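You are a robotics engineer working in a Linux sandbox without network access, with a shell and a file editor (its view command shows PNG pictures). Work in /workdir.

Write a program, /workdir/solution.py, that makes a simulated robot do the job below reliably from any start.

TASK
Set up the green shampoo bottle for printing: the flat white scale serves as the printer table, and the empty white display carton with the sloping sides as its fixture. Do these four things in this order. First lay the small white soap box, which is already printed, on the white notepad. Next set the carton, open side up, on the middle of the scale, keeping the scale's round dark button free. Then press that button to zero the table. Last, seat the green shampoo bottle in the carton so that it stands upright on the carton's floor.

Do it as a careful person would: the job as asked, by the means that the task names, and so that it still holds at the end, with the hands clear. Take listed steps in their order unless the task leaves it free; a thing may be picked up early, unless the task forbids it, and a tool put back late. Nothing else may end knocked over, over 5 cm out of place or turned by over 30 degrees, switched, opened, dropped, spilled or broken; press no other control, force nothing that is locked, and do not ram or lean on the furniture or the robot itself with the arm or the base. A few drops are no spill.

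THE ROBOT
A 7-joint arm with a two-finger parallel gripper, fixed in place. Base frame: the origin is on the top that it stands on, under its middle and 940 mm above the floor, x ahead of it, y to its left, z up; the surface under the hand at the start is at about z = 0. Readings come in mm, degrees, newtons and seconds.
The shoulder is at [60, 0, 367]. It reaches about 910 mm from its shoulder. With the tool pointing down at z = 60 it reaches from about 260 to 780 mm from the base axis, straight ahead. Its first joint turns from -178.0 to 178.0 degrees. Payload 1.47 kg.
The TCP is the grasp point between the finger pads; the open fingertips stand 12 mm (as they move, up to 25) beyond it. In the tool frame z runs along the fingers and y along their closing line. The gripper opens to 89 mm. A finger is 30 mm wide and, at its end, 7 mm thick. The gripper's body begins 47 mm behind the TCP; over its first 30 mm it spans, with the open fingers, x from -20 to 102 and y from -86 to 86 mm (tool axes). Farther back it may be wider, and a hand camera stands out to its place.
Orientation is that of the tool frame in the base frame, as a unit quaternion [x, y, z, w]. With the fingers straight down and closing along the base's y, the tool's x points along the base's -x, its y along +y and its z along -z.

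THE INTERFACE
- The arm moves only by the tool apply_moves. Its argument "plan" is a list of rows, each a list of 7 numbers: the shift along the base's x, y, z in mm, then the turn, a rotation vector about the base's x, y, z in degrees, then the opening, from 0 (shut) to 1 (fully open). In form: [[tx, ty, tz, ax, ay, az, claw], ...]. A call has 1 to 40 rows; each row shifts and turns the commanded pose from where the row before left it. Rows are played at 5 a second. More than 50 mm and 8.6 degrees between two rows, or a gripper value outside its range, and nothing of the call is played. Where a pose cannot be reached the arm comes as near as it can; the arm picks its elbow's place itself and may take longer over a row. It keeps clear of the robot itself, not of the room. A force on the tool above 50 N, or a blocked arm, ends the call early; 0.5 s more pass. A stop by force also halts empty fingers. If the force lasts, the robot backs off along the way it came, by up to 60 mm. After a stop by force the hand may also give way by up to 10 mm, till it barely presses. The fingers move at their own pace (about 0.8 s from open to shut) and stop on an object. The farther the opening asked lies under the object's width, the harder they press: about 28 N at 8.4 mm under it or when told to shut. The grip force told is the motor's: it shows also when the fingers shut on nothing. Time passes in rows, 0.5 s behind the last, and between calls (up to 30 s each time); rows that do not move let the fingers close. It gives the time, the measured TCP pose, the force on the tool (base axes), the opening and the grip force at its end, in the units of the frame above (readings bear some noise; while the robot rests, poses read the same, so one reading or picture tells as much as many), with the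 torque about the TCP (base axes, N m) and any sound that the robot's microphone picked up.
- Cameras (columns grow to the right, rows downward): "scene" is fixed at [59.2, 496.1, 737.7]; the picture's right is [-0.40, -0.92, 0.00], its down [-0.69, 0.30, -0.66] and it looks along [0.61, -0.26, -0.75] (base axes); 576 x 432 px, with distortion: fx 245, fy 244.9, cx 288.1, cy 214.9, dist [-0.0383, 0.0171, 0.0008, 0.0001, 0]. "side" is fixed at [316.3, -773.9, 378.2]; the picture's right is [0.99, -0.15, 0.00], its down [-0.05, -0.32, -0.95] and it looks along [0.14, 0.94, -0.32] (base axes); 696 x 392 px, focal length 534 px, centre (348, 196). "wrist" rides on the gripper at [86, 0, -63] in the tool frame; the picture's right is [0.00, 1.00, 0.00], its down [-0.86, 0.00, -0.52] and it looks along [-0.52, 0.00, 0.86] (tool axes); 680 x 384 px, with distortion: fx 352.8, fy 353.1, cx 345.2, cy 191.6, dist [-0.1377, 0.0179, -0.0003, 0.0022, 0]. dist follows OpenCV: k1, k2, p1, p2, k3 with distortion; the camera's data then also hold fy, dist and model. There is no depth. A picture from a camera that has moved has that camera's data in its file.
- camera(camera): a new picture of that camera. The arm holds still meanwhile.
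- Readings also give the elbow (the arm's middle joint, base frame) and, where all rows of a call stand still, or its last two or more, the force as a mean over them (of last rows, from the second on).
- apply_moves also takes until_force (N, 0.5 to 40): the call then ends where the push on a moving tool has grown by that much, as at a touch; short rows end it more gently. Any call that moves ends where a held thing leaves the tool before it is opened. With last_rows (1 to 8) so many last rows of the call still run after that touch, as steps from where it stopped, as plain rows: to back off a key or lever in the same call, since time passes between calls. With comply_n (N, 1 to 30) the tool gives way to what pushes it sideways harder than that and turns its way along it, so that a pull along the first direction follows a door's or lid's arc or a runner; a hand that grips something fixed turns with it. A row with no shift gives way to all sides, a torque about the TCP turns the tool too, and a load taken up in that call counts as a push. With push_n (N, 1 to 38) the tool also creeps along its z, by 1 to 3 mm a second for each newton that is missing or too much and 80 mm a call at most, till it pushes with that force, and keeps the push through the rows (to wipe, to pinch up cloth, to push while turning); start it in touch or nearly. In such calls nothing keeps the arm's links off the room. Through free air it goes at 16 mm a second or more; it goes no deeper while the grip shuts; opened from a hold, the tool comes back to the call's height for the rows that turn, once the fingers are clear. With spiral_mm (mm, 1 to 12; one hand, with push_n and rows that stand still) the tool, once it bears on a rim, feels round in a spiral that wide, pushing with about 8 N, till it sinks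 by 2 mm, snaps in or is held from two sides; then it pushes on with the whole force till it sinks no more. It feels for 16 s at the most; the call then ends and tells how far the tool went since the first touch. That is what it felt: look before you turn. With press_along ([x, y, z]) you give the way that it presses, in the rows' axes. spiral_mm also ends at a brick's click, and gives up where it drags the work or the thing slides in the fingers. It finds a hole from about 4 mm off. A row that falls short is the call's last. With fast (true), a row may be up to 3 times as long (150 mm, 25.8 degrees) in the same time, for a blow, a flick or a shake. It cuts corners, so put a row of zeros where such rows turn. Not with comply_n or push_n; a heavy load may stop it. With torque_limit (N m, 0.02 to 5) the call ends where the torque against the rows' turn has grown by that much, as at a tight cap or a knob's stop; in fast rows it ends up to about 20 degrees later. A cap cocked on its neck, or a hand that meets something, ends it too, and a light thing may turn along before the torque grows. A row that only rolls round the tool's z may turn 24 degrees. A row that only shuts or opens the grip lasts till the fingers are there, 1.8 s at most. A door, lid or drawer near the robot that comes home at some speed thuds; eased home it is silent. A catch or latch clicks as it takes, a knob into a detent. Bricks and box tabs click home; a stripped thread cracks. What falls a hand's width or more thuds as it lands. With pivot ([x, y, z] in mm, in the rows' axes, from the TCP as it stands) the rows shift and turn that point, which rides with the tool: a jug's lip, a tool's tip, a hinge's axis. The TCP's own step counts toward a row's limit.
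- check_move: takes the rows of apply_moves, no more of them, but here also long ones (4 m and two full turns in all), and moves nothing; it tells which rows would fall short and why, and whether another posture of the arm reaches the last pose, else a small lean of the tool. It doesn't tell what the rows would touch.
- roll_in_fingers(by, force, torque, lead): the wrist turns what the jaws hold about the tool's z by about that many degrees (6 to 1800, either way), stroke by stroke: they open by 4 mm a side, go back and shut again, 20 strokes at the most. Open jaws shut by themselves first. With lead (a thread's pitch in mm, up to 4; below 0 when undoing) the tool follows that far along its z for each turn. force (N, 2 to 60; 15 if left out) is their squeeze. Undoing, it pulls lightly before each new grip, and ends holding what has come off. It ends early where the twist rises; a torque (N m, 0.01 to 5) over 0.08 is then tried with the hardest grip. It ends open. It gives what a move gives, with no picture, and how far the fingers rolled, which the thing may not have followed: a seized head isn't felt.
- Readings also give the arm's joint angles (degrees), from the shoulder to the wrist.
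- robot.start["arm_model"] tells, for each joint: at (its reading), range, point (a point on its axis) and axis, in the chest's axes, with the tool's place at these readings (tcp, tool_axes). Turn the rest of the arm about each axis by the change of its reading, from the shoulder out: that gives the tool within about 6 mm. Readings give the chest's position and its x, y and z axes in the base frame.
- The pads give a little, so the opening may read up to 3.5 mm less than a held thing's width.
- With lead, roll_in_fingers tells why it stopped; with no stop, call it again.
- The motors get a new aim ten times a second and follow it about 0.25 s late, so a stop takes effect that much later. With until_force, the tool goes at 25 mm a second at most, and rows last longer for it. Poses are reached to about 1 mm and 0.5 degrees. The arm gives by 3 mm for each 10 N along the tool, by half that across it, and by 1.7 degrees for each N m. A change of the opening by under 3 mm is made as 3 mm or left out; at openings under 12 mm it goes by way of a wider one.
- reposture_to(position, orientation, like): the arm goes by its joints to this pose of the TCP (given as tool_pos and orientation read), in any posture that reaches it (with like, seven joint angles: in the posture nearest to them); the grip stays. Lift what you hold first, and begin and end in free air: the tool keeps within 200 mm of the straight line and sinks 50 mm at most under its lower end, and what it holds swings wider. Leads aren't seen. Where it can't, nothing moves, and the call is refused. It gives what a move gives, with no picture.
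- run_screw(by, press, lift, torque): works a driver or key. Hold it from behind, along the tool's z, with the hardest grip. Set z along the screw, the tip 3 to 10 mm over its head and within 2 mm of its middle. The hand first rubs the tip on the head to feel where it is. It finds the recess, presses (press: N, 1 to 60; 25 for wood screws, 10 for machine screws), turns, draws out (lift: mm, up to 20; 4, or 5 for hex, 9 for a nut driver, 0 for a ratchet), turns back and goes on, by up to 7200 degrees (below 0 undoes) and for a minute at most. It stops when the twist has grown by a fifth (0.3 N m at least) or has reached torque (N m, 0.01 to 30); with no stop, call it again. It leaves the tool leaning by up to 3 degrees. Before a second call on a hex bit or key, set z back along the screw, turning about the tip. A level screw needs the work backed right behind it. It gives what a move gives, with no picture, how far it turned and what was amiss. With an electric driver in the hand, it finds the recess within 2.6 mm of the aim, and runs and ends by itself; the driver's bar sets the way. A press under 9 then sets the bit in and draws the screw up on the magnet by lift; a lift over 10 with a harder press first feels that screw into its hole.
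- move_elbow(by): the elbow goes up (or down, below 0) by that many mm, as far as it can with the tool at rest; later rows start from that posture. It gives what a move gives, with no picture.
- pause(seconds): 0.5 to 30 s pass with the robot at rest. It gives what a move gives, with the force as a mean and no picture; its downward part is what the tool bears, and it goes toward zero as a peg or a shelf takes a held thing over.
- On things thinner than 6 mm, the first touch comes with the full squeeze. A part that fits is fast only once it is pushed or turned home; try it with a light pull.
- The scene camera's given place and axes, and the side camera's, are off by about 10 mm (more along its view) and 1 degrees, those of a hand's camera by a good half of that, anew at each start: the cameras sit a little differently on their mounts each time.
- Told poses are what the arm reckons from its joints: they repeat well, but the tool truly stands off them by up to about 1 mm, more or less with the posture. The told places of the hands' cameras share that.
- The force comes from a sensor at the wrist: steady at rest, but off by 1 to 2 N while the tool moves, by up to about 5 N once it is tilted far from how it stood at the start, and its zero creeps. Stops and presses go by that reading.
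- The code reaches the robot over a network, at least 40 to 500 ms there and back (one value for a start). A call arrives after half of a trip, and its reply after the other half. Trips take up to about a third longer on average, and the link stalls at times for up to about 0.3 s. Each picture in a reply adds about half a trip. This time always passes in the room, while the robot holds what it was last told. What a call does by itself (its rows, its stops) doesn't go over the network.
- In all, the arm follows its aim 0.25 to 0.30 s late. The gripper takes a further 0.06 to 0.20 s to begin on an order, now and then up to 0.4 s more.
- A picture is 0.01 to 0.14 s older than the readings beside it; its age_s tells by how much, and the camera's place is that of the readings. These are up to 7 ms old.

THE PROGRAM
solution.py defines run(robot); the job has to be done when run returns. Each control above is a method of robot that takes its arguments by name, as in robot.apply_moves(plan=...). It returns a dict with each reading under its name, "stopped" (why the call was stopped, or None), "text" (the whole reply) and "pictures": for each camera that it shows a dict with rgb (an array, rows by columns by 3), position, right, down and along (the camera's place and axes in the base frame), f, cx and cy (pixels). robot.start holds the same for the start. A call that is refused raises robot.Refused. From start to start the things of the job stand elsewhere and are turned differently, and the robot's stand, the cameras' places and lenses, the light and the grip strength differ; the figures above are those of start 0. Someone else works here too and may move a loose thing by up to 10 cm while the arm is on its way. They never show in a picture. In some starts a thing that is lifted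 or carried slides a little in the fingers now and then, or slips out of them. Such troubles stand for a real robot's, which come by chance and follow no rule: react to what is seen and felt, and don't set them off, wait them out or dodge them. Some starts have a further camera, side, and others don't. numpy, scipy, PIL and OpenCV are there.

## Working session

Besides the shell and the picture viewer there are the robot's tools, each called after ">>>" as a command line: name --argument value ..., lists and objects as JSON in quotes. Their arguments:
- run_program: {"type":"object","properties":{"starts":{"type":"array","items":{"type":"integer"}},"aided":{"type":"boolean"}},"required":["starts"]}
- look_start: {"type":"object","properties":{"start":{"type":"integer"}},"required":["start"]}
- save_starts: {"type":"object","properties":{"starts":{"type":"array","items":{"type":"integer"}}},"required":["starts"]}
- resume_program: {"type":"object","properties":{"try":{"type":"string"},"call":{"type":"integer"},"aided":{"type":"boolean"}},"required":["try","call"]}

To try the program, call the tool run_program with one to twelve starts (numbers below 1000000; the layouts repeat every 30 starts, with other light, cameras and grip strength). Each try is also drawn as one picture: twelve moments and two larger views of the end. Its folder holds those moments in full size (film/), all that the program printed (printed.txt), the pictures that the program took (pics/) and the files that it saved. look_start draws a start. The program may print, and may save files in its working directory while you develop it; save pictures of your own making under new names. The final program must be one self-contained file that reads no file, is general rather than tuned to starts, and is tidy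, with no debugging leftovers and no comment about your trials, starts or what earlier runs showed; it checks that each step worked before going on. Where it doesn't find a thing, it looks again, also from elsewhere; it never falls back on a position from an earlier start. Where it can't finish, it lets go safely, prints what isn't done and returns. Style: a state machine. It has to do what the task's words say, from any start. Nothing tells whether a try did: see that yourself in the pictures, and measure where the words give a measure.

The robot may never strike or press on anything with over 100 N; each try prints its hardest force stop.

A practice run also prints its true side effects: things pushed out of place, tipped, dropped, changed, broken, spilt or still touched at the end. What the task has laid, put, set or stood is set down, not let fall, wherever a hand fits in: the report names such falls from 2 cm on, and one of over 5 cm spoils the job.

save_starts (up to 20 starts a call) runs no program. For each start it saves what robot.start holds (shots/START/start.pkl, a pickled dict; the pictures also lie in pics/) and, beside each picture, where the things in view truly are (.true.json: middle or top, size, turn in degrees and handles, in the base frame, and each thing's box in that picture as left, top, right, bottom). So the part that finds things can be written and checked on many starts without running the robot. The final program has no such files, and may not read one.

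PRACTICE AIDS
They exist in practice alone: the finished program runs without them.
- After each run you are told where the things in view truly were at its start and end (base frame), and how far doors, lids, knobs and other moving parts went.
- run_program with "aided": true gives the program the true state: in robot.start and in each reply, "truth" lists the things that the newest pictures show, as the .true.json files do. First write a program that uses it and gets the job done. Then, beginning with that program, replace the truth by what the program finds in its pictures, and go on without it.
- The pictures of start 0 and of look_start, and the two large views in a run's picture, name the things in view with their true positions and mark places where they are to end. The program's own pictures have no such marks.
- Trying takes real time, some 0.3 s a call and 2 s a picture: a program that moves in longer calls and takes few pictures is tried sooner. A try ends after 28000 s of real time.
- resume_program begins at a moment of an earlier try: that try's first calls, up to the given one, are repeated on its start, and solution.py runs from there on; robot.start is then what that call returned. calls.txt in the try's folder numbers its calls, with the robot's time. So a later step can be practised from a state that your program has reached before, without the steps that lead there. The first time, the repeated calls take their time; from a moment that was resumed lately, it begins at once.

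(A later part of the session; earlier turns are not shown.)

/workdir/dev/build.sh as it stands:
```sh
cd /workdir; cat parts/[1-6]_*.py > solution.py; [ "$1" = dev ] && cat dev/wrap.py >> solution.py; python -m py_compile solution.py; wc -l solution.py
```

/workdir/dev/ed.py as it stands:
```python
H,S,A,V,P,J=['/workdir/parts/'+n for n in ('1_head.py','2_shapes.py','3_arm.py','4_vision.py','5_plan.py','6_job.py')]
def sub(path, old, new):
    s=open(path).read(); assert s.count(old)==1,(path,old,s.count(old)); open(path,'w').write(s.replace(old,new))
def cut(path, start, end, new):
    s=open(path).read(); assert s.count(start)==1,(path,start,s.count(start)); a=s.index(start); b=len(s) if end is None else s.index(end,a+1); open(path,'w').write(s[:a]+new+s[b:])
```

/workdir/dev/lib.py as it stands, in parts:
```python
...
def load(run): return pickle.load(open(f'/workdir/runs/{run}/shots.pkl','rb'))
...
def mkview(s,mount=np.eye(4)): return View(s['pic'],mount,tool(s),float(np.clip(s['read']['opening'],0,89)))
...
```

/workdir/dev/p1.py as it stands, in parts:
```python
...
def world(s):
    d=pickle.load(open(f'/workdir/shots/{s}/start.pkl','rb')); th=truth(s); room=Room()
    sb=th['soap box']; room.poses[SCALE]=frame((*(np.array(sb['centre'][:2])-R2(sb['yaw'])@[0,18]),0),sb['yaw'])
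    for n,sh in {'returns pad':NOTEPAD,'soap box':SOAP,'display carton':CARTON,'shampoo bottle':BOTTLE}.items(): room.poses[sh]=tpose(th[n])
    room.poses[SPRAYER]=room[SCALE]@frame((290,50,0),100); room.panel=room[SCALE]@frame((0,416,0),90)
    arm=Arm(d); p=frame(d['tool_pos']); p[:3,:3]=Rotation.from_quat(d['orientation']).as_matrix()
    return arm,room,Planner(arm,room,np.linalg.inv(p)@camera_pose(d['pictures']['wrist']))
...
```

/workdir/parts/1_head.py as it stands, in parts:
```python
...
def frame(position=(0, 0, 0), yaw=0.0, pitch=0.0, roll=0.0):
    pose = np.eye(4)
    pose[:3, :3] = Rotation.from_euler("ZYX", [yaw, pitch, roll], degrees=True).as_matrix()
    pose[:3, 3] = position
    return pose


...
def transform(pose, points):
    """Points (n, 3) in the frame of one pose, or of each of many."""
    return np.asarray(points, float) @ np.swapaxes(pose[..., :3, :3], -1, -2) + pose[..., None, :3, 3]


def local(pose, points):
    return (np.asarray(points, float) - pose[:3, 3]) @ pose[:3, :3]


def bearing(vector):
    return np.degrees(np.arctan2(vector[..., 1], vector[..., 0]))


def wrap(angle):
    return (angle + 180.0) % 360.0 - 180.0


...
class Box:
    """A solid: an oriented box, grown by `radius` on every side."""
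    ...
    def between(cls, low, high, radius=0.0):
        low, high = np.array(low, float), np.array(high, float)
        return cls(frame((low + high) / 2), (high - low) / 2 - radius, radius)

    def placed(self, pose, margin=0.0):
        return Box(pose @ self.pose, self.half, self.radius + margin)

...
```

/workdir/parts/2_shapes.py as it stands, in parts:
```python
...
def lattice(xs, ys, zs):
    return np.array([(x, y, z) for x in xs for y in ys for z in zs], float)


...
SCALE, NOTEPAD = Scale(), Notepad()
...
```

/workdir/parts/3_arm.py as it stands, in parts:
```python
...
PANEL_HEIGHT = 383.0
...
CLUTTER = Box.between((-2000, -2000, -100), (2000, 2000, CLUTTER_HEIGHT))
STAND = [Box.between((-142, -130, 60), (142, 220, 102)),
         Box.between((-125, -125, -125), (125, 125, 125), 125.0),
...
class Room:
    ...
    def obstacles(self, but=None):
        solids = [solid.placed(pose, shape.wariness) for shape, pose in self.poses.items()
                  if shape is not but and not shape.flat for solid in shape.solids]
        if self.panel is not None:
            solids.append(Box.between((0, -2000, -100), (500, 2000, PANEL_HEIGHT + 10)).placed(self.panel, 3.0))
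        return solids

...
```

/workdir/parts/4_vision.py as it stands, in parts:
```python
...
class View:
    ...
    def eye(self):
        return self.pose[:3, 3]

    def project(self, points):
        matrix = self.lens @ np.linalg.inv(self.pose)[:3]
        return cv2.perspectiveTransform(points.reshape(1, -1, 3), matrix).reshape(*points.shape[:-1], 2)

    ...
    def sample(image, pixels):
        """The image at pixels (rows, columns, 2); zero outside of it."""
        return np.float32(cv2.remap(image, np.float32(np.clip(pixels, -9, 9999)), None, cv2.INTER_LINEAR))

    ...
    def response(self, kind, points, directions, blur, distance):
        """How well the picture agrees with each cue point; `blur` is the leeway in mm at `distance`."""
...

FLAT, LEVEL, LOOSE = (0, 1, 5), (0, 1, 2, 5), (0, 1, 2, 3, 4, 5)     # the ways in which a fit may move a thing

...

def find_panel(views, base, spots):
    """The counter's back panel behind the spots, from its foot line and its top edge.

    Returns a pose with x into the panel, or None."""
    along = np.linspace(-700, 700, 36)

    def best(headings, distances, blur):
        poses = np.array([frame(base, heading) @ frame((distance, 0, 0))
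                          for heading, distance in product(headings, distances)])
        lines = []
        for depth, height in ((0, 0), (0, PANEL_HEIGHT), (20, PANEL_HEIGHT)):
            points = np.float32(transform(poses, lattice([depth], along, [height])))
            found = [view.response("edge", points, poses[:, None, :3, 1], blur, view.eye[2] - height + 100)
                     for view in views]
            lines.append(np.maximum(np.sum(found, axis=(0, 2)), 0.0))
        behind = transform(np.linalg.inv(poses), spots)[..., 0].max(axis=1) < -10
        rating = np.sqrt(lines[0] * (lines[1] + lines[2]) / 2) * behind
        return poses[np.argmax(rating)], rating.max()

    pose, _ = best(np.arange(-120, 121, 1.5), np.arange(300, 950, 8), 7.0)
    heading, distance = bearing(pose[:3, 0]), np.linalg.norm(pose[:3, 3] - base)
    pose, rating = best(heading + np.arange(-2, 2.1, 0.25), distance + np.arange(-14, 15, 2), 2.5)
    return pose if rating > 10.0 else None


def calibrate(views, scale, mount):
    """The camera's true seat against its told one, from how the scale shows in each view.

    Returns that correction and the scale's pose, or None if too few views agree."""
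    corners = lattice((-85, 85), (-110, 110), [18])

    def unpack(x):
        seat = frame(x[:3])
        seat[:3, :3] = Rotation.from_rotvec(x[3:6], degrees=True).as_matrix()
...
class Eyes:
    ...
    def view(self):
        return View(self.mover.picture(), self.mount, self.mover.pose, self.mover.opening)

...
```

View /workdir/dev/m1.png

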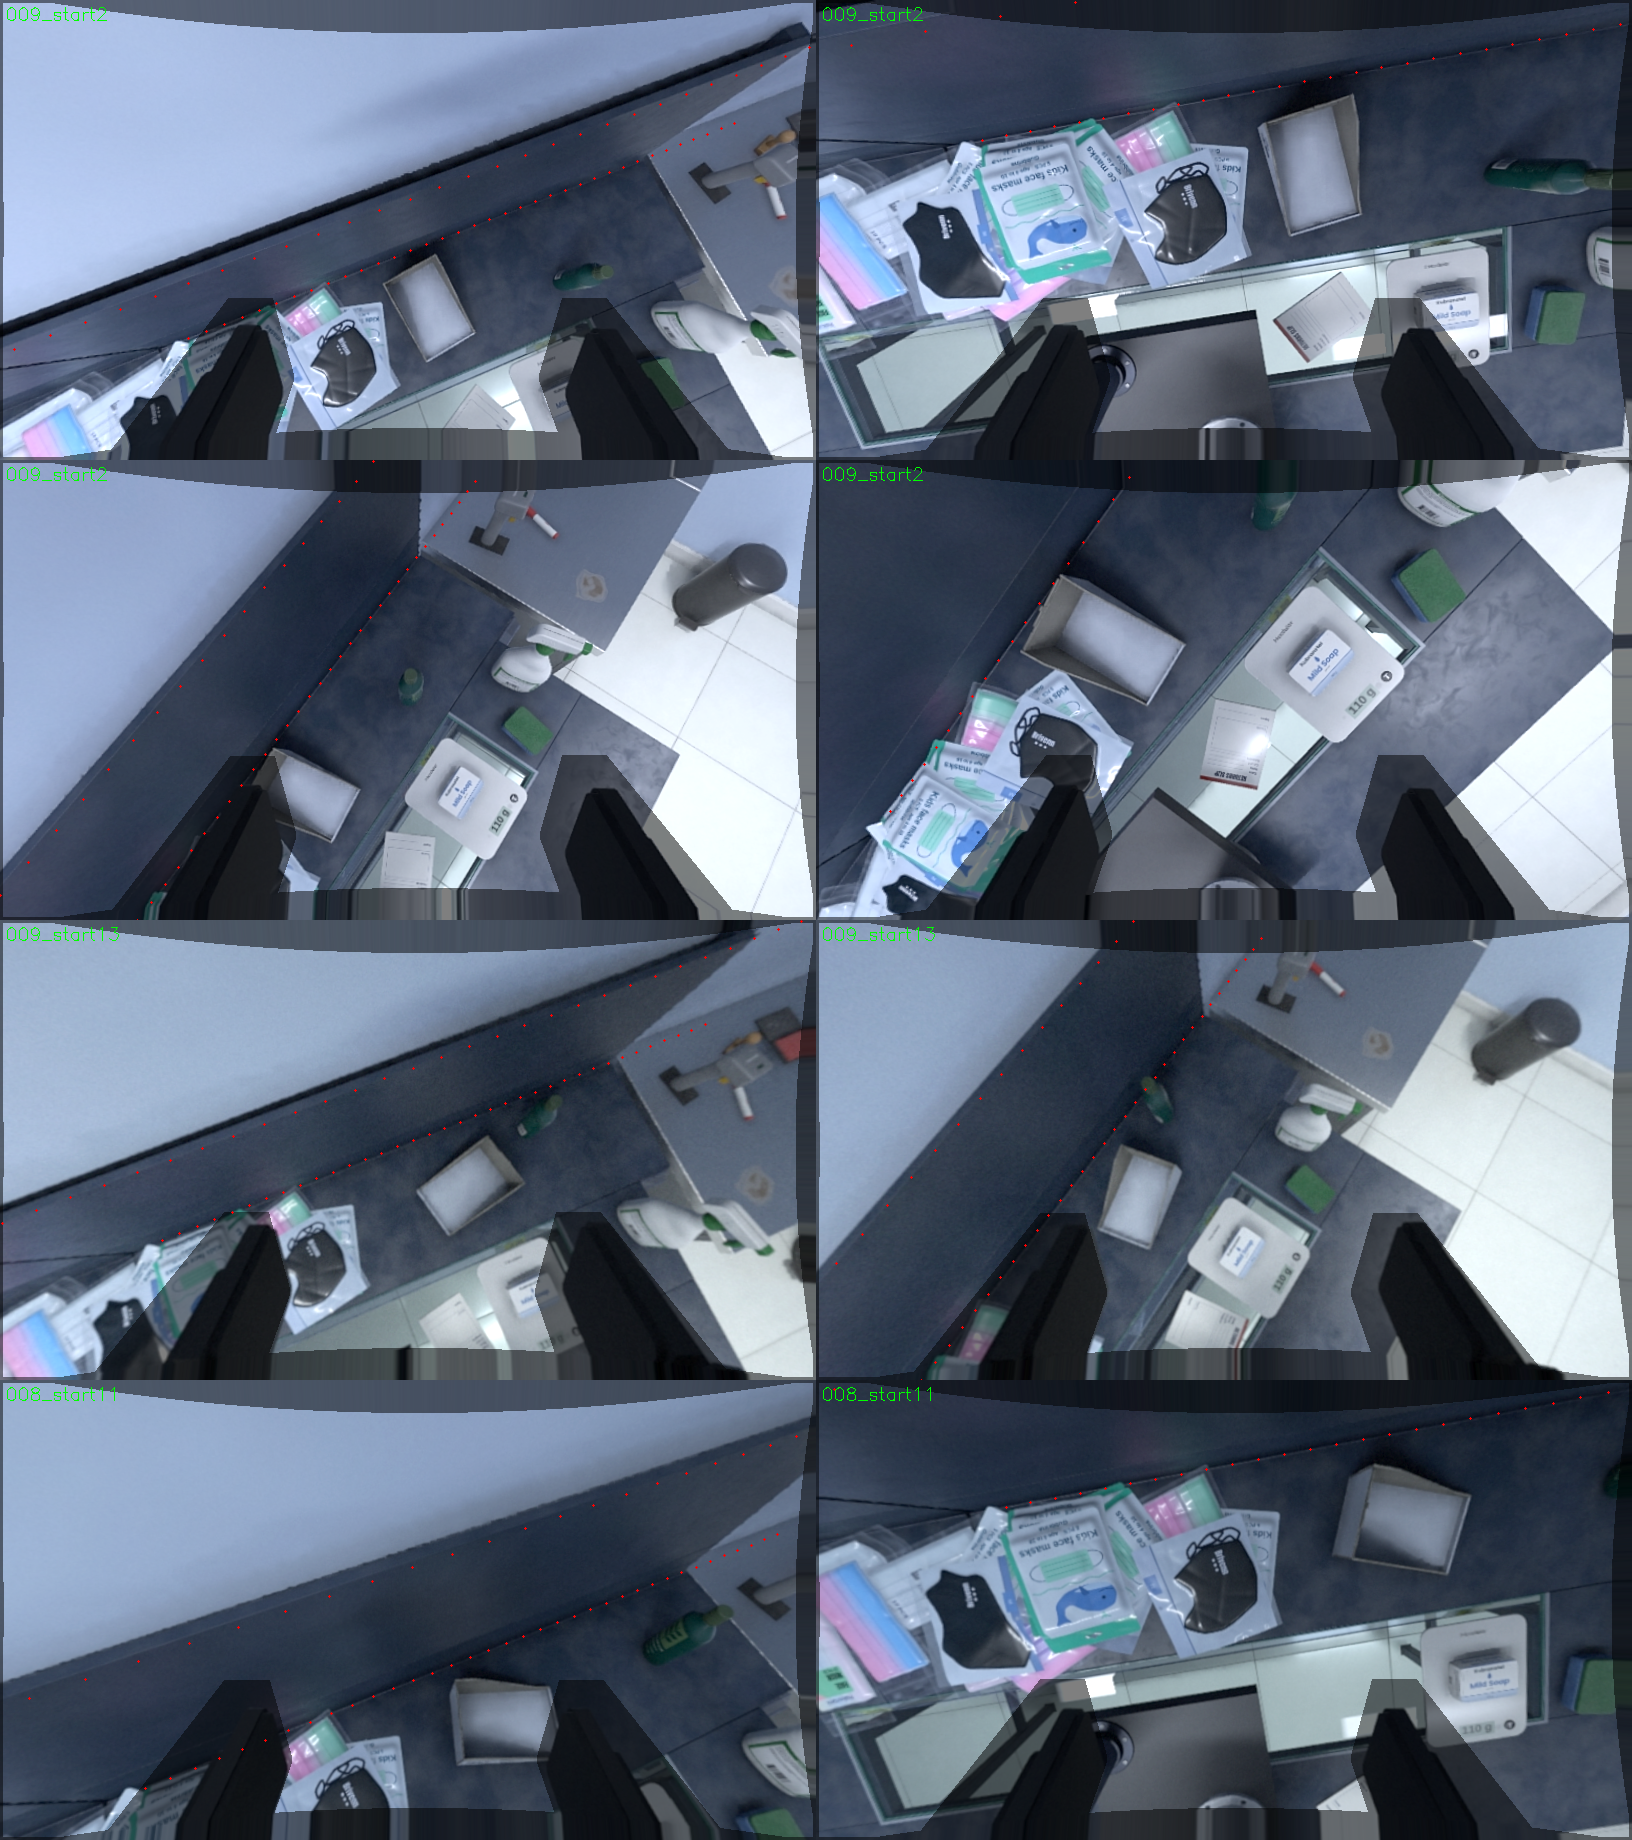

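```bash
cd /workdir && cat > dev/t2.py <<'E'
exec(open('/workdir/dev/ed.py').read())
cut(V,"def find_panel(","def calibrate(",'''def find_panel(views, base, spots):
    """The counter's back panel behind the spots: a dark face between a foot line and a top edge.

    Returns a pose with x into the panel, or None."""
    along = np.linspace(-700, 700, 36)

    def panels(headings, distances):
        poses = np.array([frame(base, heading) for heading in headings])[:, None] @ [frame((d, 0, 0)) for d in distances]
        poses = poses.reshape(-1, 4, 4)
        return poses[transform(np.linalg.inv(poses), spots)[..., 0].max(axis=1) < -10]

    def line(poses, kind, depth, height, blur):
        points = np.float32(transform(poses, lattice([depth], along, [height])))
        found = [view.response(kind, points, poses[:, None, :3, 1], blur, view.eye[2] - height + 100)
                 * (local(view.pose, points)[..., 2] > 0) for view in views]
        return np.maximum(np.sum(found, axis=(0, 2)), 0.0)

    poses = panels(np.arange(-120, 121, 1.5), np.arange(300, 950, 8))
    top = line(poses, "edge", 0, PANEL_HEIGHT, 7.0) + line(poses, "edge", 20, PANEL_HEIGHT, 7.0)
    face = np.min([line(poses, "dark", 0, share * PANEL_HEIGHT, 7.0) for share in (0.25, 0.85)], axis=0)
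    rating = np.cbrt(line(poses, "edge", 0, 0, 7.0) * top * face)
    pose = poses[np.argmax(rating)]
    if DEBUG:
        far=np.array([abs(wrap(bearing(p[:3,0])-bearing(pose[:3,0])))>8 or np.linalg.norm(p[:3,3]-pose[:3,3])>90 for p in poses]); print('  rate',rating.max().round(),rating[far].max().round(),end=' ')
    heading, distance = bearing(pose[:3, 0]), np.linalg.norm(pose[:3, 3] - base)
    poses = panels(heading + np.arange(-3, 3.1, 0.25), distance + np.arange(-32, 15, 2))
    foot = line(poses, "edge", 0, 0, 2.5)
    if DEBUG: print('foot',foot.max().round(),end=' ')
    return poses[np.argmax(foot)] if rating.max() > 15.0 else None


''')
E
python dev/t2.py; cat > dev/t1.py <<'E'
exec(open('/workdir/dev/p1.py').read().split("if __name__")[0])
DEBUG=1
for run in ['009_start2','009_start15','009_start9','009_start13','009_start14','008_start4','008_start8','008_start11','008_start12','007_start6','007_start7']:
    sh=load(run); s=int(run.split('start')[1]); arm,room,pl=world(s)
    sv=[x for x in sh if x['tag'].startswith('survey')]
    views=[mkview(x) for x in sv]
    n=min(10,len(views))
    r=calibrate(views[:n],room[SCALE],np.eye(4))
    if r is None: print(run,'no cal'); continue
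    t0=time.time(); p=find_panel(views[:n],arm.base,[room[SCALE][:3,3]])
    print(run,'None' if p is None else f"{[round(local(p,transform(room[SCALE],[(x,416,0)])[0])[0]) for x in (-300,0,300)]} {time.time()-t0:.1f}s",len(views), round(local(room.panel,arm.base)[0]), round(bearing(room.panel[:3,0])))
E
python dev/t1.py
```

```text
  rate 43.0 25.0 foot 56.0 009_start2 [-2, -2, -2] 4.9s 12 -546 90
009_start15 no cal
  rate 36.0 28.0 foot 30.0 009_start9 [-1, 0, 1] 3.8s 9 -496 90
  rate 27.0 27.0 foot 25.0 009_start13 [-871, -816, -761] 3.5s 9 -596 90
  rate 29.0 28.0 foot 29.0 009_start14 [2, 4, 5] 3.5s 9 -596 90
  rate 43.0 24.0 foot 54.0 008_start4 [-2, -2, -2] 4.0s 12 -604 45
  rate 32.0 19.0 foot 49.0 008_start8 [0, 0, 0] 4.2s 12 -496 90
  rate 31.0 23.0 foot 55.0 008_start11 [-2, -2, -2] 3.8s 12 -546 90
  rate 30.0 19.0 foot 45.0 008_start12 [0, -2, -3] 4.5s 12 -596 90
  rate 39.0 21.0 foot 74.0 007_start6 [2, 2, 2] 4.6s 12 -604 45
  rate 18.0 16.0 foot 43.0 007_start7 [286, 286, 286] 4.5s 24 -646 90
```

```bash
cd /workdir && cat > dev/t2.py <<'E'
exec(open('/workdir/dev/ed.py').read())
cut(V,"def find_panel(","def calibrate(",'''def find_panel(views, base, spots):
    """The counter's back panel behind the spots: a dark face over a foot line, a light wall above its top edge.

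    Returns a pose with x into the panel, or None."""
    along = np.linspace(-700, 700, 36)

    def panels(headings, distances):
        poses = np.array([frame(base, heading) @ frame((distance, 0, 0))
                          for heading, distance in product(headings, distances)])
        return poses[transform(np.linalg.inv(poses), spots)[..., 0].max(axis=1) < -10]

    def line(poses, kind, depth, height, blur=7.0):
        """How many points of a level line show the cue, and how many are in view."""
        points = np.float32(transform(poses, lattice([depth], along, [height])))
        found = seen = 0.0
        for view in views:
            shown = view.sample(view.clear, view.project(points)) * (local(view.pose, points)[..., 2] > 0)
            distance = max(view.eye[2] - height, 100.0) + 100.0
            found = found + (shown * view.response(kind, points, poses[:, None, :3, 1], blur, distance)).sum(axis=1)
            seen = seen + shown.sum(axis=1)
        return np.maximum(found, 0.0), seen

    poses = panels(np.arange(-120, 121, 1.5), np.arange(300, 950, 8))
    top = line(poses, "edge", 0, PANEL_HEIGHT)[0] + line(poses, "edge", 20, PANEL_HEIGHT)[0]
    rating = np.sqrt(line(poses, "edge", 0, 0)[0] * top / 2)
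    for kind, depth, height in (("dark", 0, 100), ("dark", 0, PANEL_HEIGHT - 50), ("white", 40, PANEL_HEIGHT + 50)):
        found, seen = line(poses, kind, depth, height)
        rating *= found / (seen + 3.0)
    pose = poses[np.argmax(rating)]
    if DEBUG:
        far=np.array([abs(wrap(bearing(p[:3,0])-bearing(pose[:3,0])))>8 or np.linalg.norm(p[:3,3]-pose[:3,3])>90 for p in poses]); print('  rate',rating.max().round(1),rating[far].max().round(1),end=' ')
    heading, distance = bearing(pose[:3, 0]), np.linalg.norm(pose[:3, 3] - base)
    poses = panels(heading + np.arange(-3, 3.1, 0.25), distance + np.arange(-32, 15, 2))
    return poses[np.argmax(line(poses, "edge", 0, 0, 2.5)[0])] if rating.max() > 1.0 else None


''')
E
python dev/t2.py; python dev/t1.py
```

```text
  rate 21.2 7.5 009_start2 [-2, -2, -2] 7.0s 12 -546 90
009_start15 no cal
  rate 16.8 7.3 009_start9 [-1, 0, 1] 5.6s 9 -496 90
  rate 10.6 3.6 009_start13 [0, 0, 0] 5.8s 9 -596 90
  rate 13.2 5.4 009_start14 [2, 4, 5] 6.0s 9 -596 90
  rate 21.4 7.3 008_start4 [-2, -2, -2] 6.3s 12 -604 45
  rate 15.0 6.2 008_start8 [0, 0, 0] 5.8s 12 -496 90
  rate 14.9 8.8 008_start11 [-2, -2, -2] 5.3s 12 -546 90
  rate 13.8 6.0 008_start12 [0, -2, -3] 6.5s 12 -596 90
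  rate 14.5 5.1 007_start6 [2, 2, 2] 6.9s 12 -604 45
  rate 3.3 1.7 007_start7 [0, 2, 3] 6.6s 24 -646 90
```

```bash
cd /workdir && cat > dev/t2.py <<'E'
exec(open('/workdir/dev/ed.py').read())
cut(V,"    if DEBUG:\n        far","    heading, distance = bearing(pose","")
sub(V,"if rating.max() > 1.0 else None","if rating.max() > 3.0 else None")
sub(V,"FLAT, LEVEL, LOOSE = (0, 1, 5), (0, 1, 2, 5), (0, 1, 2, 3, 4, 5)     #","FLAT, LEVEL = (0, 1, 5), (0, 1, 2, 5)     #")
sub(A,'''            solids.append(Box.between((0, -2000, -100), (500, 2000, PANEL_HEIGHT + 10)).placed(self.panel, 3.0))
''','''            solids += [solid.placed(self.panel, 3.0) for solid in PANEL_AND_WALL]
''')
sub(A,"STAND = [",'''PANEL_AND_WALL = [Box.between((0, -2000, -100), (500, 2000, PANEL_HEIGHT + 10)),
                  Box.between((20, -2000, -100), (500, 2000, 2000))]
STAND = [''')
E
python dev/t2.py; bash dev/build.sh dev; (python dev/p1.py "range(0,10)" & python dev/p1.py "range(10,20)"; wait) 2>&1 | sort -n
```

```text
1648 solution.py
 0 | soap 2s t-15 gap[42. 30.] sp[40.  7.] h43 m21 | cart 5s t0 gap[26. 79.] sp[20. 17.] h43 y90 press 0 | sham 5s t30 gap[30. 80.] sp[24. 24.] h107
 1 | soap 2s t-15 gap[42. 26.] sp[34.  7.] h43 m21 | cart 2s t0 gap[77. 95.] sp[23. 17.] h43 y90 press 0 | sham 4s t45 gap[46. 77.] sp[22. 24.] h80
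 2 | soap 2s t-15 gap[42. 30.] sp[30. 11.] h43 m21 | cart 3s t0 gap[28. 79.] sp[20. 13.] h52 y90 press 0 | sham 4s t0 gap[78. 75.] sp[45. 32.] h71
 3 | soap 2s t-15 gap[17. 30.] sp[30. 10.] h43 m21 | cart 3s t-15 gap[78. 86.] sp[45. 32.] h43 y90 press 0 | sham 4s t45 gap[25. 76.] sp[40. 25.] h98
 4 | soap 2s t-15 gap[42. 30.] sp[40.  7.] h43 m21 | cart 2s t0 gap[25. 95.] sp[29. 21.] h43 y90 press 0 | sham 5s t30 gap[28. 79.] sp[24. 48.] h71
 5 | soap 13s t-15 gap[42. 30.] sp[22. 10.] h43 m6 | cart 2s t-15 gap[80. 98.] sp[26. 22.] h43 y90 press 0 | sham 4s t0 gap[44. 74.] sp[30. 28.] h71
 6 | soap 6s t-15 gap[42. 30.] sp[12. 15.] h53 m6 | cart 2s t-15 gap[60. 96.] sp[35. 19.] h43 y90 press -12 | sham 4s t-30 gap[ 6. 80.] sp[21. 23.] h106
 7 | soap 2s t-15 gap[33. 30.] sp[34. 13.] h43 m21 | cart 5s t0 gap[77. 95.] sp[21. 18.] h44 y90 press 0 | sham 4s t0 gap[26. 75.] sp[23. 34.] h71
 8 | soap 2s t-15 gap[42. 30.] sp[41. 16.] h43 m21 | cart 3s t0 gap[30. 95.] sp[33. 19.] h43 y90 press 0 | sham 4s t45 gap[41. 76.] sp[27. 26.] h89
 9 | soap 2s t-15 gap[42. 30.] sp[41. 10.] h43 m21 | cart 2s t0 gap[35. 95.] sp[18. 19.] h43 y90 press 0 | sham 4s t15 gap[25. 75.] sp[35. 25.] h71
10 | soap 2s t-15 gap[42. 30.] sp[ 6. 14.] h43 m21 | cart 2s t0 gap[77. 95.] sp[31. 39.] h43 y90 press 12 | shampoo bottle NONE 0s
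11 | soap 2s t-15 gap[42. 30.] sp[36. 10.] h43 m21 | cart 2s t-15 gap[78. 96.] sp[28. 36.] h43 y90 press 0 | sham 5s t30 gap[58. 76.] sp[22. 44.] h80
12 | soap 2s t-15 gap[42. 30.] sp[32. 12.] h43 m21 | cart 5s t-15 gap[38. 79.] sp[28. 32.] h61 y90 press 0 | sham 4s t0 gap[44. 77.] sp[44. 33.] h71
13 | soap 2s t-15 gap[42. 30.] sp[26.  9.] h43 m6 | cart 3s t0 gap[37. 93.] sp[32. 20.] h43 y-90 press 0 | sham 5s t45 gap[42. 76.] sp[42. 21.] h116
14 | soap 2s t-15 gap[42. 30.] sp[32.  5.] h43 m21 | cart 2s t-15 gap[36. 98.] sp[30. 28.] h43 y90 press 0 | sham 4s t15 gap[58. 75.] sp[16. 28.] h71
15 | soap 9s t-15 gap[42. 30.] sp[14.  6.] h43 m11 | cart 3s t-15 gap[31. 80.] sp[33. 22.] h43 y90 press -12 | sham 5s t15 gap[28. 78.] sp[35. 20.] h80
16 | soap 2s t-15 gap[42. 27.] sp[38.  7.] h43 m21 | cart 3s t-15 gap[69. 96.] sp[40. 37.] h43 y90 press 0 | sham 4s t45 gap[26. 76.] sp[27. 28.] h89
17 | soap 2s t-15 gap[39. 30.] sp[36. 18.] h43 m21 | cart 6s t0 gap[46. 79.] sp[21. 38.] h44 y-90 press 0 | sham 5s t0 gap[92. 74.] sp[35. 47.] h89
18 | soap 2s t-15 gap[42. 30.] sp[37.  8.] h43 m6 | cart 4s t0 gap[45. 95.] sp[33. 19.] h43 y90 press 0 | sham 4s t15 gap[58. 78.] sp[31. 24.] h71
19 | soap 2s t-15 gap[42. 30.] sp[34.  7.] h43 m21 | cart 2s t0 gap[31. 95.] sp[27. 17.] h43 y90 press 0 | sham 5s t15 gap[64. 78.] sp[32. 22.] h71
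```

>>> run_program --starts '[9,13,14,15]' --aided true

```text
start 9: the program ran to its end; ended at 317 s after 130 calls; force stops 0; side effects: none; picture: runs/010_start9/film.png
truly, at the start (base frame, mm): soap box middle [550.0, 98.0, 35.0], turned 0.0 degrees; returns pad middle [286.0, -140.0, 3.0], turned 0.0 degrees; display carton middle [393.0, 319.0, 48.0], turned 81.0 degrees; kitchen scale pan top [550.0, 98.0, 18.0], turned 0.0 degrees; shampoo bottle middle [758.0, 255.0, 91.0], turned -101.0 degrees; display carton top [393.0, 319.0, 3.0], turned 81.0 degrees; black cloth mask pack middle [142.0, 316.0, 27.0], turned 99.0 degrees; kids mask pack middle [178.0, 337.0, 6.0], turned 166.0 degrees; kitchen scale middle [550.0, 80.0, 9.0], turned 0.0 degrees; kids mask pack middle [-49.0, 362.0, 67.0], turned -173.0 degrees; black cloth mask pack middle [-36.0, 353.0, 31.0], turned 148.0 degrees
truly, at the end (base frame, mm): soap box middle [288.0, -138.0, 23.0], turned -90.0 degrees; returns pad middle [286.0, -140.0, 3.0], turned 0.0 degrees; display carton middle [552.0, 98.0, 65.0], turned 90.0 degrees; kitchen scale pan top [550.0, 98.0, 18.0], turned 0.0 degrees; shampoo bottle middle [555.0, 98.0, 112.0], turned -147.0 degrees; display carton top [552.0, 98.0, 21.0], turned 90.0 degrees; kitchen scale middle [550.0, 80.0, 9.0], turned 0.0 degrees; kids mask pack middle [178.0, 337.0, 6.0], turned 166.0 degrees; black cloth mask pack middle [142.0, 316.0, 27.0], turned 99.0 degrees; sponge middle [745.0, 45.0, 16.0]; spray bottle trigger middle [846.0, 94.0, 225.0], turned to -0.0 degrees (shut 0.0, open 20.0); spray bottle middle [840.0, 130.0, 135.0], turned 100.0 degrees
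truly, parts that move: kitchen scale tare button slides from 0 (shut) to 2 (open) mm: -0 at the start, -0 to 1.5 on the way, -0 at the end; spray bottle trigger turns from 0 (shut) to 20 (open) degrees: -0 at the start, -0 to -0 on the way, -0 at the end; barcode scanner trigger turns from 0 (shut) to 12 (open) degrees: -0 at the start, -0 to -0 on the way, -0 at the end
Done.

start 13: the program ran to its end; ended at 453 s after 183 calls; force stops 0; side effects: none; picture: runs/010_start13/film.png
truly, at the start (base frame, mm): soap box middle [400.0, 198.0, 35.0], turned 0.0 degrees; returns pad middle [227.0, 170.0, 3.0], turned -170.0 degrees; display carton middle [366.0, 447.0, 48.0], turned -77.0 degrees; kitchen scale pan top [400.0, 198.0, 18.0], turned 0.0 degrees; kitchen scale tare button middle [455.0, 94.0, 19.0], slid to -0.0 (shut 0.0, open 2.0); shampoo bottle middle [562.0, 526.0, 91.0], turned 58.0 degrees; display carton top [366.0, 447.0, 3.0], turned -77.0 degrees; kitchen scale middle [400.0, 180.0, 9.0], turned 0.0 degrees; spray bottle trigger middle [696.0, 194.0, 225.0], turned to -0.0 degrees (shut 0.0, open 20.0); spray bottle middle [690.0, 230.0, 135.0], turned 100.0 degrees; sponge middle [595.0, 145.0, 16.0]; kids mask pack middle [28.0, 437.0, 6.0], turned 166.0 degrees; black cloth mask pack middle [-8.0, 416.0, 27.0], turned 99.0 degrees; pink and green mask pack middle [-5.0, 460.0, 22.0], turned -164.0 degrees
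truly, at the end (base frame, mm): soap box middle [228.0, 170.0, 23.0], turned 11.0 degrees; returns pad middle [227.0, 170.0, 3.0], turned -170.0 degrees; display carton middle [402.0, 177.0, 65.0], turned -83.0 degrees; kitchen scale pan top [404.0, 178.0, 18.0], turned 7.0 degrees; kitchen scale tare button middle [471.0, 82.0, 19.0], slid to -0.0 (shut 0.0, open 2.0); shampoo bottle middle [404.0, 176.0, 112.0], turned 100.0 degrees; display carton top [402.0, 177.0, 21.0], turned -83.0 degrees; sponge middle [595.0, 145.0, 16.0]; spray bottle trigger middle [696.0, 194.0, 225.0], turned to -0.0 degrees (shut 0.0, open 20.0); kitchen scale middle [406.0, 160.0, 9.0], turned 7.0 degrees; spray bottle middle [690.0, 230.0, 135.0], turned 100.0 degrees
truly, parts that move: kitchen scale tare button slides from 0 (shut) to 2 (open) mm: -0 at the start, -0 to 1.5 on the way, -0 at the end; spray bottle trigger turns from 0 (shut) to 20 (open) degrees: -0 at the start, -0 to -0 on the way, -0 at the end
APPROACH: the soap box has been moved
CARRY: stopped in row 15: the held thing left the tool; the commanded pose is now the measured one
APPROACH: the carton has been moved
CARRY: stopped in row 5: the held thing left the tool; the commanded pose is now the measured one
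Done.

start 14: the program ran to its end; ended at 325 s after 140 calls; force stops 0; side effects: none; picture: runs/010_start14/film.png
truly, at the start (base frame, mm): soap box middle [450.0, 198.0, 35.0], turned 0.0 degrees; returns pad middle [249.0, 12.0, 3.0], turned 71.0 degrees; display carton middle [296.0, 457.0, 48.0], turned -48.0 degrees; kitchen scale pan top [450.0, 198.0, 18.0], turned 0.0 degrees; kitchen scale tare button middle [505.0, 94.0, 19.0], slid to -0.0 (shut 0.0, open 2.0); shampoo bottle middle [672.0, 475.0, 91.0], turned 102.0 degrees; display carton top [296.0, 457.0, 3.0], turned -48.0 degrees; black cloth mask pack middle [42.0, 416.0, 27.0], turned 99.0 degrees; kids mask pack middle [78.0, 437.0, 6.0], turned 166.0 degrees; pink and green mask pack middle [45.0, 460.0, 22.0], turned -164.0 degrees; kitchen scale middle [450.0, 180.0, 9.0], turned 0.0 degrees; kids mask pack middle [-102.0, 482.0, 45.0], turned 116.0 degrees; black cloth mask pack middle [-136.0, 453.0, 31.0], turned 148.0 degrees; kids mask pack middle [-149.0, 462.0, 67.0], turned -173.0 degrees
truly, at the end (base frame, mm): soap box middle [248.0, 12.0, 23.0], turned -19.0 degrees; returns pad middle [249.0, 12.0, 3.0], turned 71.0 degrees; display carton middle [450.0, 196.0, 65.0], turned 90.0 degrees; kitchen scale pan top [450.0, 198.0, 18.0], turned 0.0 degrees; kitchen scale tare button middle [505.0, 94.0, 19.0], slid to -0.0 (shut 0.0, open 2.0); shampoo bottle middle [452.0, 194.0, 112.0], turned 27.0 degrees; display carton top [450.0, 196.0, 21.0], turned 90.0 degrees; spray bottle trigger middle [746.0, 194.0, 225.0], turned to -0.0 degrees (shut 0.0, open 20.0); kitchen scale middle [450.0, 180.0, 9.0], turned 0.0 degrees; sponge middle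 [645.0, 145.0, 16.0]; spray bottle middle [740.0, 230.0, 135.0], turned 100.0 degrees
truly, parts that move: kitchen scale tare button slides from 0 (shut) to 2 (open) mm: -0 at the start, -0 to 1.5 on the way, -0 at the end; spray bottle trigger turns from 0 (shut) to 20 (open) degrees: -0 at the start, -0 to -0 on the way, -0 at the end
APPROACH: the carton has been moved
Done.

start 15: the program ran to its end; ended at 380 s after 155 calls; force stops 0; side effects: none; picture: runs/010_start15/film.png
truly, at the start (base frame, mm): soap box middle [248.0, -200.0, 35.0], turned -90.0 degrees; returns pad middle [199.0, 122.0, 3.0], turned 69.0 degrees; display carton middle [490.0, -273.0, 48.0], turned -26.0 degrees; shampoo bottle middle [546.0, -517.0, 91.0], turned 85.0 degrees; display carton top [490.0, -273.0, 3.0], turned -26.0 degrees; spray bottle trigger middle [244.0, -496.0, 225.0], turned to -0.0 degrees (shut 0.0, open 20.0); spray bottle middle [280.0, -490.0, 135.0], turned 10.0 degrees; kitchen scale middle [230.0, -200.0, 9.0], turned -90.0 degrees; sponge middle [195.0, -395.0, 16.0]
truly, at the end (base frame, mm): soap box middle [204.0, 124.0, 23.0], turned -6.0 degrees; returns pad middle [199.0, 122.0, 3.0], turned 69.0 degrees; display carton middle [247.0, -200.0, 65.0], turned 0.0 degrees; kitchen scale pan top [248.0, -200.0, 18.0], turned -90.0 degrees; kitchen scale tare button middle [144.0, -255.0, 19.0], slid to -0.0 (shut 0.0, open 2.0); shampoo bottle middle [249.0, -198.0, 112.0], turned 130.0 degrees; display carton top [247.0, -200.0, 21.0], turned 0.0 degrees; spray bottle trigger middle [244.0, -496.0, 225.0], turned to -0.0 degrees (shut 0.0, open 20.0); sponge middle [195.0, -395.0, 16.0]; spray bottle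 middle [280.0, -490.0, 135.0], turned 10.0 degrees; kitchen scale middle [230.0, -200.0, 9.0], turned -90.0 degrees
truly, parts that move: spray bottle trigger turns from 0 (shut) to 20 (open) degrees: -0 at the start, -0 to -0 on the way, -0 at the end; kitchen scale tare button slides from 0 (shut) to 2 (open) mm: -0 at the start, -0 to 1.7 on the way, -0 at the end; barcode scanner trigger turns from 0 (shut) to 12 (open) degrees: -0 at the start, -0 to -0 on the way, -0 at the end
CARRY: stopped in row 23: the arm was blocked (arm near the robot's body); the commanded pose is now the measured one
Done.
```

```bash
cd /workdir && python dev/rep.py 010; cat runs/010_start13/dev.txt | cut -c1-170 | sed -n 1,140p
```

```text
== 010_start13
APPRO  118.7    [truth] soap box [400.0, 198.0, 35.0] 0.0 -> [364.0, 162.0, 35.0] -4.0 tilt 0
 118.7 !! SETBACK Setback the soap box has been moved
CARRY  217.5    stop: stopped in row 15: the held thing left the tool; the commanded pose is now the measured one dz -0.1 F [-0.8, 0.5, 0.4] open 0.0
 217.5 !! SETBACK Setback stopped in row 15: the held thing left the tool; the commanded pose is now the measured one
PLAN  227.5    find carton #34 n2 False m 0.04 cov 1.00 at [387 292  18] err [ 22 -41  16] 32
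PLAN  234.6    find carton #35 n1 True m 0.42 cov 0.90 at [374 341  10] err [14  2  9] 0
APPRO  245.9    find carton #37 n1 False m 0.24 cov 0.84 at [366 337  11] err [ 6 -2 10] 1
APPRO  249.5    find carton #38 n1 False m 0.13 cov 0.77 at [366 337  11] err [ 6 -2 10] 1
 249.5 !! SETBACK Setback the carton has been moved
CARRY  368.0    stop: stopped in row 5: the held thing left the tool; the commanded pose is now the measured one dz -0.3 F [-1.1, 1.5, 0.0] open 0.0
 368.0 !! SETBACK Setback stopped in row 5: the held thing left the tool; the commanded pose is now the measured one
 452.9 END done ['carton', 'scale', 'soap box', 'shampoo bottle'] cpu 154 pics 69 setbacks 4
   min2 {'scal': 0.53, 'note': 0.6, 'soap': 0.56, 'cart': 0.35, 'sham': 0.57} worst 6
== 010_start14
APPRO  165.7    [truth] carton [296.0, 457.0, 48.0] -48.0 -> [364.0, 447.0, 48.0] -49.0 tilt 0
 165.7 !! SETBACK Setback the carton has been moved
 324.5 END done ['carton', 'scale', 'soap box', 'shampoo bottle'] cpu 126 pics 51 setbacks 1
   min2 {'scal': 0.56, 'note': 0.78, 'soap': 0.6, 'cart': 0.52, 'sham': 0.64} worst 3
== 010_start15
CARRY  137.5    stop: stopped in row 23: the arm was blocked (arm near the robot's body); the commanded pose is now the measured one dz 0.2 F [-0.3, 0.0, -1.4] open 61.2
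 137.5 !! SETBACK Setback stopped in row 23: the arm was blocked (arm near the robot's body); the commanded pose is now the measured one
RECOV  146.5    stop: touch dz 24.6 F [-0.5, -0.3, 0.3] open 61.2
 379.9 END done ['carton', 'scale', 'soap box', 'shampoo bottle'] cpu 131 pics 51 setbacks 1
   min2 {'scal': 0.51, 'note': 0.7, 'soap': 0.51, 'cart': 0.52, 'sham': 0.63} worst 6
== 010_start9
 316.8 END done ['carton', 'scale', 'soap box', 'shampoo bottle'] cpu 118 pics 45 setbacks 0
   min2 {'scal': 0.57, 'note': 0.67, 'soap': 0.62, 'cart': 0.5, 'sham': 0.74} worst 3
   0.0 SURVEY 
   8.8    reposture [ 68. -30.   0. 103.   0.  64.   0.]
  16.5    reposture [  0. -30.  -0. 103.   0.  64.  -0.]
  24.0    reposture [-67. -30.  -1. 103.  -1.  64.   0.]
  34.2    reposture [ -0. -29.   0. 122.   0.  68.  -0.]
  41.9    reposture [ 78. -30.   2. 122.   1.  68.  -1.]
  41.9    align True [-3.4  1.   0.5] [-0.48  0.23  0.29] err [-2 -2  0] 0
  41.9    cands spray bottle [([688, 233, 0], 0.71)] err [-2  3  0] 0
  41.9    cands shampoo bottle [([559, 524, 0], 0.8)] err [-3 -2  0] 
  41.9    cands carton [([362, 445, 0], 0.57)] err [-4 -2 -1] 0
  41.9    cands notepad [([225, 168, 0], 0.65)] err [-2 -2  0] 1
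  41.9    cands soap box [([398, 196, 18], 0.72), ([592, 144, 0], 0.54), ([78, 471, 0], 0.46)] err [-2 -2  0] 0
  41.9    cands soap box [([398, 196, 18], 0.72)] err [-2 -2  0] 0
  41.9    panel (np.float64(-416.0), np.float64(89.7))
  77.0    reposture [ 32.  -3.  -1. 134.   0.  49. -29.]
  77.0    find scale #10 n1 True m 0.61 cov 0.96 at [399 177   0] err [-1 -3  0] 0
  84.0    find scale #11 n2 True m 0.53 cov 1.00 at [399 180   0] err [-1  0  0] 0
  84.0    align True [-5.7 -0.2 -0.5] [-0.45  0.44  0.35] err [ 0 -1  0] 0
  84.0 PLAN soap box
  95.1    reposture [ 53. -40.   3. 164. -10.  61. 120.]
  95.1    find notepad #12 n1 True m 0.81 cov 1.00 at [227 169   0] err [ 0 -1  0] 1
 100.1    reposture [ 96.   8.   2. 137. -27.  79. 160.]
 100.1    find notepad #13 n2 True m 0.60 cov 1.00 at [227 169   0] err [ 0 -1  0] 1
 103.8    find soap box #14 n1 True m 0.75 cov 0.80 at [400 196  18] err [ 0 -2  0] 0
 110.0    reposture [ 24. -17.   1. 144.   0.  53. 130.]
 110.0    find soap box #15 n2 True m 0.67 cov 0.86 at [400 196  18] err [ 0 -2  0] 0
 110.0 APPROACH soap box
 116.0    find soap box #16 n1 True m 0.62 cov 0.84 at [401 197  18] err [ 1 -1  0] 0
 118.7    [truth] soap box [400.0, 198.0, 35.0] 0.0 -> [364.0, 162.0, 35.0] -4.0 tilt 0
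 118.7    find soap box #17 n1 True m 0.56 cov 0.82 at [366 161  18] err [ 2 -1  0] 0
 118.7 !! SETBACK Setback the soap box has been moved
 118.7 RECOVER soap box
 122.3 PLAN soap box
 125.2    find notepad #18 n1 True m 0.78 cov 1.00 at [227 169   0] err [ 0 -1  0] 1
 129.2    find notepad #19 n2 True m 0.74 cov 1.00 at [227 169   0] err [ 0 -1  0] 1
 133.8    find soap box #20 n1 True m 0.72 cov 0.80 at [364 160  18] err [ 0 -2  0] 0
 138.2    find soap box #21 n2 True m 0.56 cov 0.86 at [364 160  18] err [ 0 -2  0] 0
 138.2 APPROACH soap box
 144.2    find soap box #22 n1 True m 0.59 cov 0.84 at [365 160  18] err [ 1 -2  0] 0
 146.9    find soap box #23 n1 True m 0.58 cov 0.84 at [365 161  18] err [ 1 -1  0] 0
 151.0 GRASP soap box
 153.3    grip 0.0 -> 61.2
 153.3 CARRY soap box
 153.3    way [43, 43, 43, 43, 43, 43, 43, 43, 34, 34, 34] grasp [ 1.  0. 31.] tilt -15 J [ 30.  23.  -4. 141.  18.  30.  14.]
 157.9    [truth] soap box [364.0, 162.0, 35.0] -4.0 -> [226.0, 169.0, 51.0] 11.0 tilt 0
 157.9    find notepad #24 n1 True m 0.74 cov 0.66 at [230 170   0] err [3 0 0] 0
 157.9 SET_DOWN soap box
 163.3    stop: touch dz 24.8 F [0.0, 0.0, 1.9] open 61.2
 164.8    grip 86.0 -> 85.0
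 167.3 CHECK soap box
 170.1    [truth] soap box [226.0, 169.0, 51.0] 11.0 -> [228.0, 170.0, 23.0] 11.0 tilt 0
 170.1    find soap box #25 n1 True m 0.66 cov 0.80 at [228 169   6] err [ 0 -1  0] 0
 175.1    find soap box #26 n2 True m 0.57 cov 0.86 at [228 169   6] err [ 0 -1  0] 0
 175.1    find notepad #26 n2 True m 0.71 cov 1.00 at [227 169   0] err [ 0 -1  0] 1
 175.1 PLAN carton
 180.3    find scale #27 n1 True m 0.64 cov 1.00 at [400 179   0] err [ 0 -1  0] 0
 184.9    find scale #28 n2 True m 0.66 cov 1.00 at [400 179   0] err [ 0 -1  0] 0
 190.2    find carton #29 n1 True m 0.54 cov 0.82 at [367 448   0] err [ 1  1 -1] 0
 195.5    find carton #30 n2 True m 0.54 cov 1.00 at [368 448   0] err [ 2  1 -1] 0
 195.5 APPROACH carton
 201.4    find carton #31 n1 True m 0.56 cov 0.90 at [366 444   0] err [ 0 -3  0] 0
 204.7    find carton #32 n1 True m 0.55 cov 0.74 at [368 444   0] err [ 2 -3  0] 0
 209.5 GRASP carton
 211.3    grip 0.0 -> 2.7
 211.3 CARRY carton
 211.3    way [25, 25, 25, 43, 43, 43, 43, 43, 43, 43, 43] grasp [ 3. 90. 90.] tilt -15 J [ 49.  42.  -3. 102.  28.  31. 101.]
 217.5    stop: stopped in row 15: the held thing left the tool; the commanded pose is now the measured one dz -0.1 F [-0.8, 0.5, 0.4] open 0.0
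 217.5 !! SETBACK Setback stopped in row 15: the held thing left the tool; the commanded pose is now the measured one
 217.5 RECOVER carton
 220.0 PLAN carton
 222.7    [truth] carton [366.0, 447.0, 48.0] -77.0 -> [365.0, 341.0, 48.0] -70.0 tilt 0
 222.7    [truth] scale [400.0, 180.0, 9.0] 0.0 -> [406.0, 160.0, 9.0] 7.0 tilt 0
 222.7    find scale #33 n1 True m 0.65 cov 0.83 at [406 160   0] err [0 0 0] 0
 227.5    find scale #34 n2 True m 0.66 cov 1.00 at [406 159   0] err [ 0 -1  0] 0
 227.5    find carton #34 n2 False m 0.04 cov 1.00 at [387 292  18] err [ 22 -41  16] 32
 234.6    find carton #35 n1 True m 0.42 cov 0.90 at [374 341  10] err [14  2  9] 0
 240.7    find carton #36 n2 True m 0.35 cov 1.00 at [366 337  11] err [ 6 -2 10] 1
 240.7 APPROACH carton
 245.9    find carton #37 n1 False m 0.24 cov 0.84 at [366 337  11] err [ 6 -2 10] 1
 249.5    find carton #38 n1 False m 0.13 cov 0.77 at [366 337  11] err [ 6 -2 10] 1
 249.5 !! SETBACK Setback the carton has been moved
 249.5 RECOVER carton
 254.2 PLAN carton
 257.0    find scale #39 n1 True m 0.69 cov 0.99 at [406 159   0] err [ 0 -1  0] 0
 261.9    find scale #40 n2 True m 0.64 cov 1.00 at [406 159   0] err [ 0 -1  0] 0
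 265.9    find carton #41 n1 True m 0.65 cov 0.90 at [365 341   0] err [0 0 0] 0
 271.8    find carton #42 n2 True m 0.55 cov 1.00 at [364 341   0] err [-1  0 -1] 0
 271.8 APPROACH carton
 280.8    find carton #43 n1 True m 0.57 cov 0.79 at [367 342   0] err [2 1 0] 0
 284.5    find carton #44 n1 True m 0.55 cov 0.74 at [367 341   0] err [2 0 0] -1
 288.9 GRASP carton
 290.7    grip 0.0 -> 2.7
 290.7 CARRY carton
 290.7    way [34, 43, 43, 43, 43, 43, 43, 43, 43, 43, 43] grasp [-60.  62.  85.] tilt 0 J [ 42.  36.   9. 111. -10.  34.  38.]
 296.3    [truth] carton [365.0, 341.0, 48.0] -70.0 -> [402.0, 177.0, 91.0] -83.0 tilt 0
 296.3    find scale #45 n1 False m 0.43 cov 0.31 at [406 159   0] err [ 0 -1  0] 0
 296.3 SET_DOWN carton
 301.6    stop: touch dz 23.6 F [0.2, 0.4, 0.7] open 2.7
 303.2    grip 27.0 -> 26.9
 305.6 CHECK carton
 308.0    [truth] carton [402.0, 177.0, 91.0] -83.0 -> [402.0, 177.0, 66.0] -83.0 tilt 0
 308.0    find carton #46 n1 True m 0.51 cov 0.82 at [403 177  18] err [1 0 0] 0
 312.9    find carton #47 n2 True m 0.53 cov 1.00 at [403 177  18] err [1 0 0] 0
 312.9    find scale #47 n2 True m 0.68 cov 1.00 at [406 160   0] err [0 0 0] 0
 312.9 ZERO scale
 318.2    find scale #48 n1 True m 0.63 cov 0.59 at [406 160   0] err [0 0 0] 0
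 326.0    stop: touch dz 6.7 F [-0.4, 0.1, 2.1] open 0.0
 328.7 PLAN shampoo bottle
 331.7    find carton #50 n1 True m 0.55 cov 0.90 at [400 177  18] err [-2  0  0] 0
 336.4    find carton #51 n2 True m 0.55 cov 1.00 at [400 177  18] err [-2  0  0] 0
 342.6    find shampoo bottle #52 n1 True m 0.87 cov 1.00 at [561 525   0] err [-1 -1  0] 
 349.2    find shampoo bottle #53 n2 True m 0.81 cov 1.00 at [561 525   0] err [-1 -1  0] 
 349.2 APPROACH shampoo bottle
 357.4    find shampoo bottle #54 n1 True m 0.82 cov 1.00 at [561 526   0] err [-1  0  0] 
 360.0    find shampoo bottle #55 n1 True m 0.67 cov 1.00 at [561 526   0] err [-1  0  0] 
 363.6 GRASP shampoo bottle
 365.1    grip 0.0 -> 23.0
 365.1 CARRY shampoo bottle
 365.1    way [44, 44, 44, 44, 44, 44, 44, 56, 98, 116, 102] grasp [  2.  -7. 179.] tilt 45 J [  36.   52.    1.   74.   56.   52. -105.]
 368.0    stop: stopped in row 5: the held thing left the tool; the commanded pose is now the measured one dz -0.3 F [-1.1, 1.5, 0.0] open 0.0
 368.0 !! SETBACK Setback stopped in row 5: the held thing left the tool; the commanded pose is now the measured one
 368.0 RECOVER shampoo bottle
 370.4 PLAN shampoo bottle
 374.0    [truth] shampoo bottle [562.0, 526.0, 91.0] 58.0 -> [558.0, 525.0, 91.0] 62.0 tilt 0
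 374.0    find carton #56 n1 True m 0.54 cov 0.90 at [399 175  18] err [-3 -2  0] 0
 378.0    find carton #57 n2 True m 0.53 cov 1.00 at [400 176  18] err [-2 -1  0] 1
 383.8    find shampoo bottle #58 n1 True m 0.87 cov 1.00 at [557 525   0] err [-1  0  0] 
 390.3    find shampoo bottle #59 n2 True m 0.80 cov 1.00 at [557 524   0] err [-1 -1  0] 
 390.3 APPROACH shampoo bottle
 397.9    find shampoo bottle #60 n1 True m 0.83 cov 1.00 at [557 525   0] err [-1  0  0] 
 400.4    find shampoo bottle #61 n1 True m 0.68 cov 1.00 at [557 525   0] err [-1  0  0] 
 404.2 GRASP shampoo bottle
 406.0    grip 0.0 -> 23.0
 406.0 CARRY shampoo bottle
 406.0    way [44, 44, 44, 44, 44, 44, 44, 56, 98, 116, 102] grasp [  2.  -7. 179.] tilt 45 J [  32.   51.    7.   76.   52.   48. -104.]
 415.2    [truth] shampoo bottle [558.0, 525.0, 91.0] 62.0 -> [399.0, 175.0, 193.0] 100.0 tilt 0
 415.2    find carton #62 n1 True m 0.50 cov 0.48 at [402 176  18] err [ 0 -1  0] 1
 415.2 SET_DOWN shampoo bottle
 422.9    stop: touch dz 24.5 F [-1.0, 0.2, -1.1] open 23.0
 424.5    grip 48.0 -> 48.0
```

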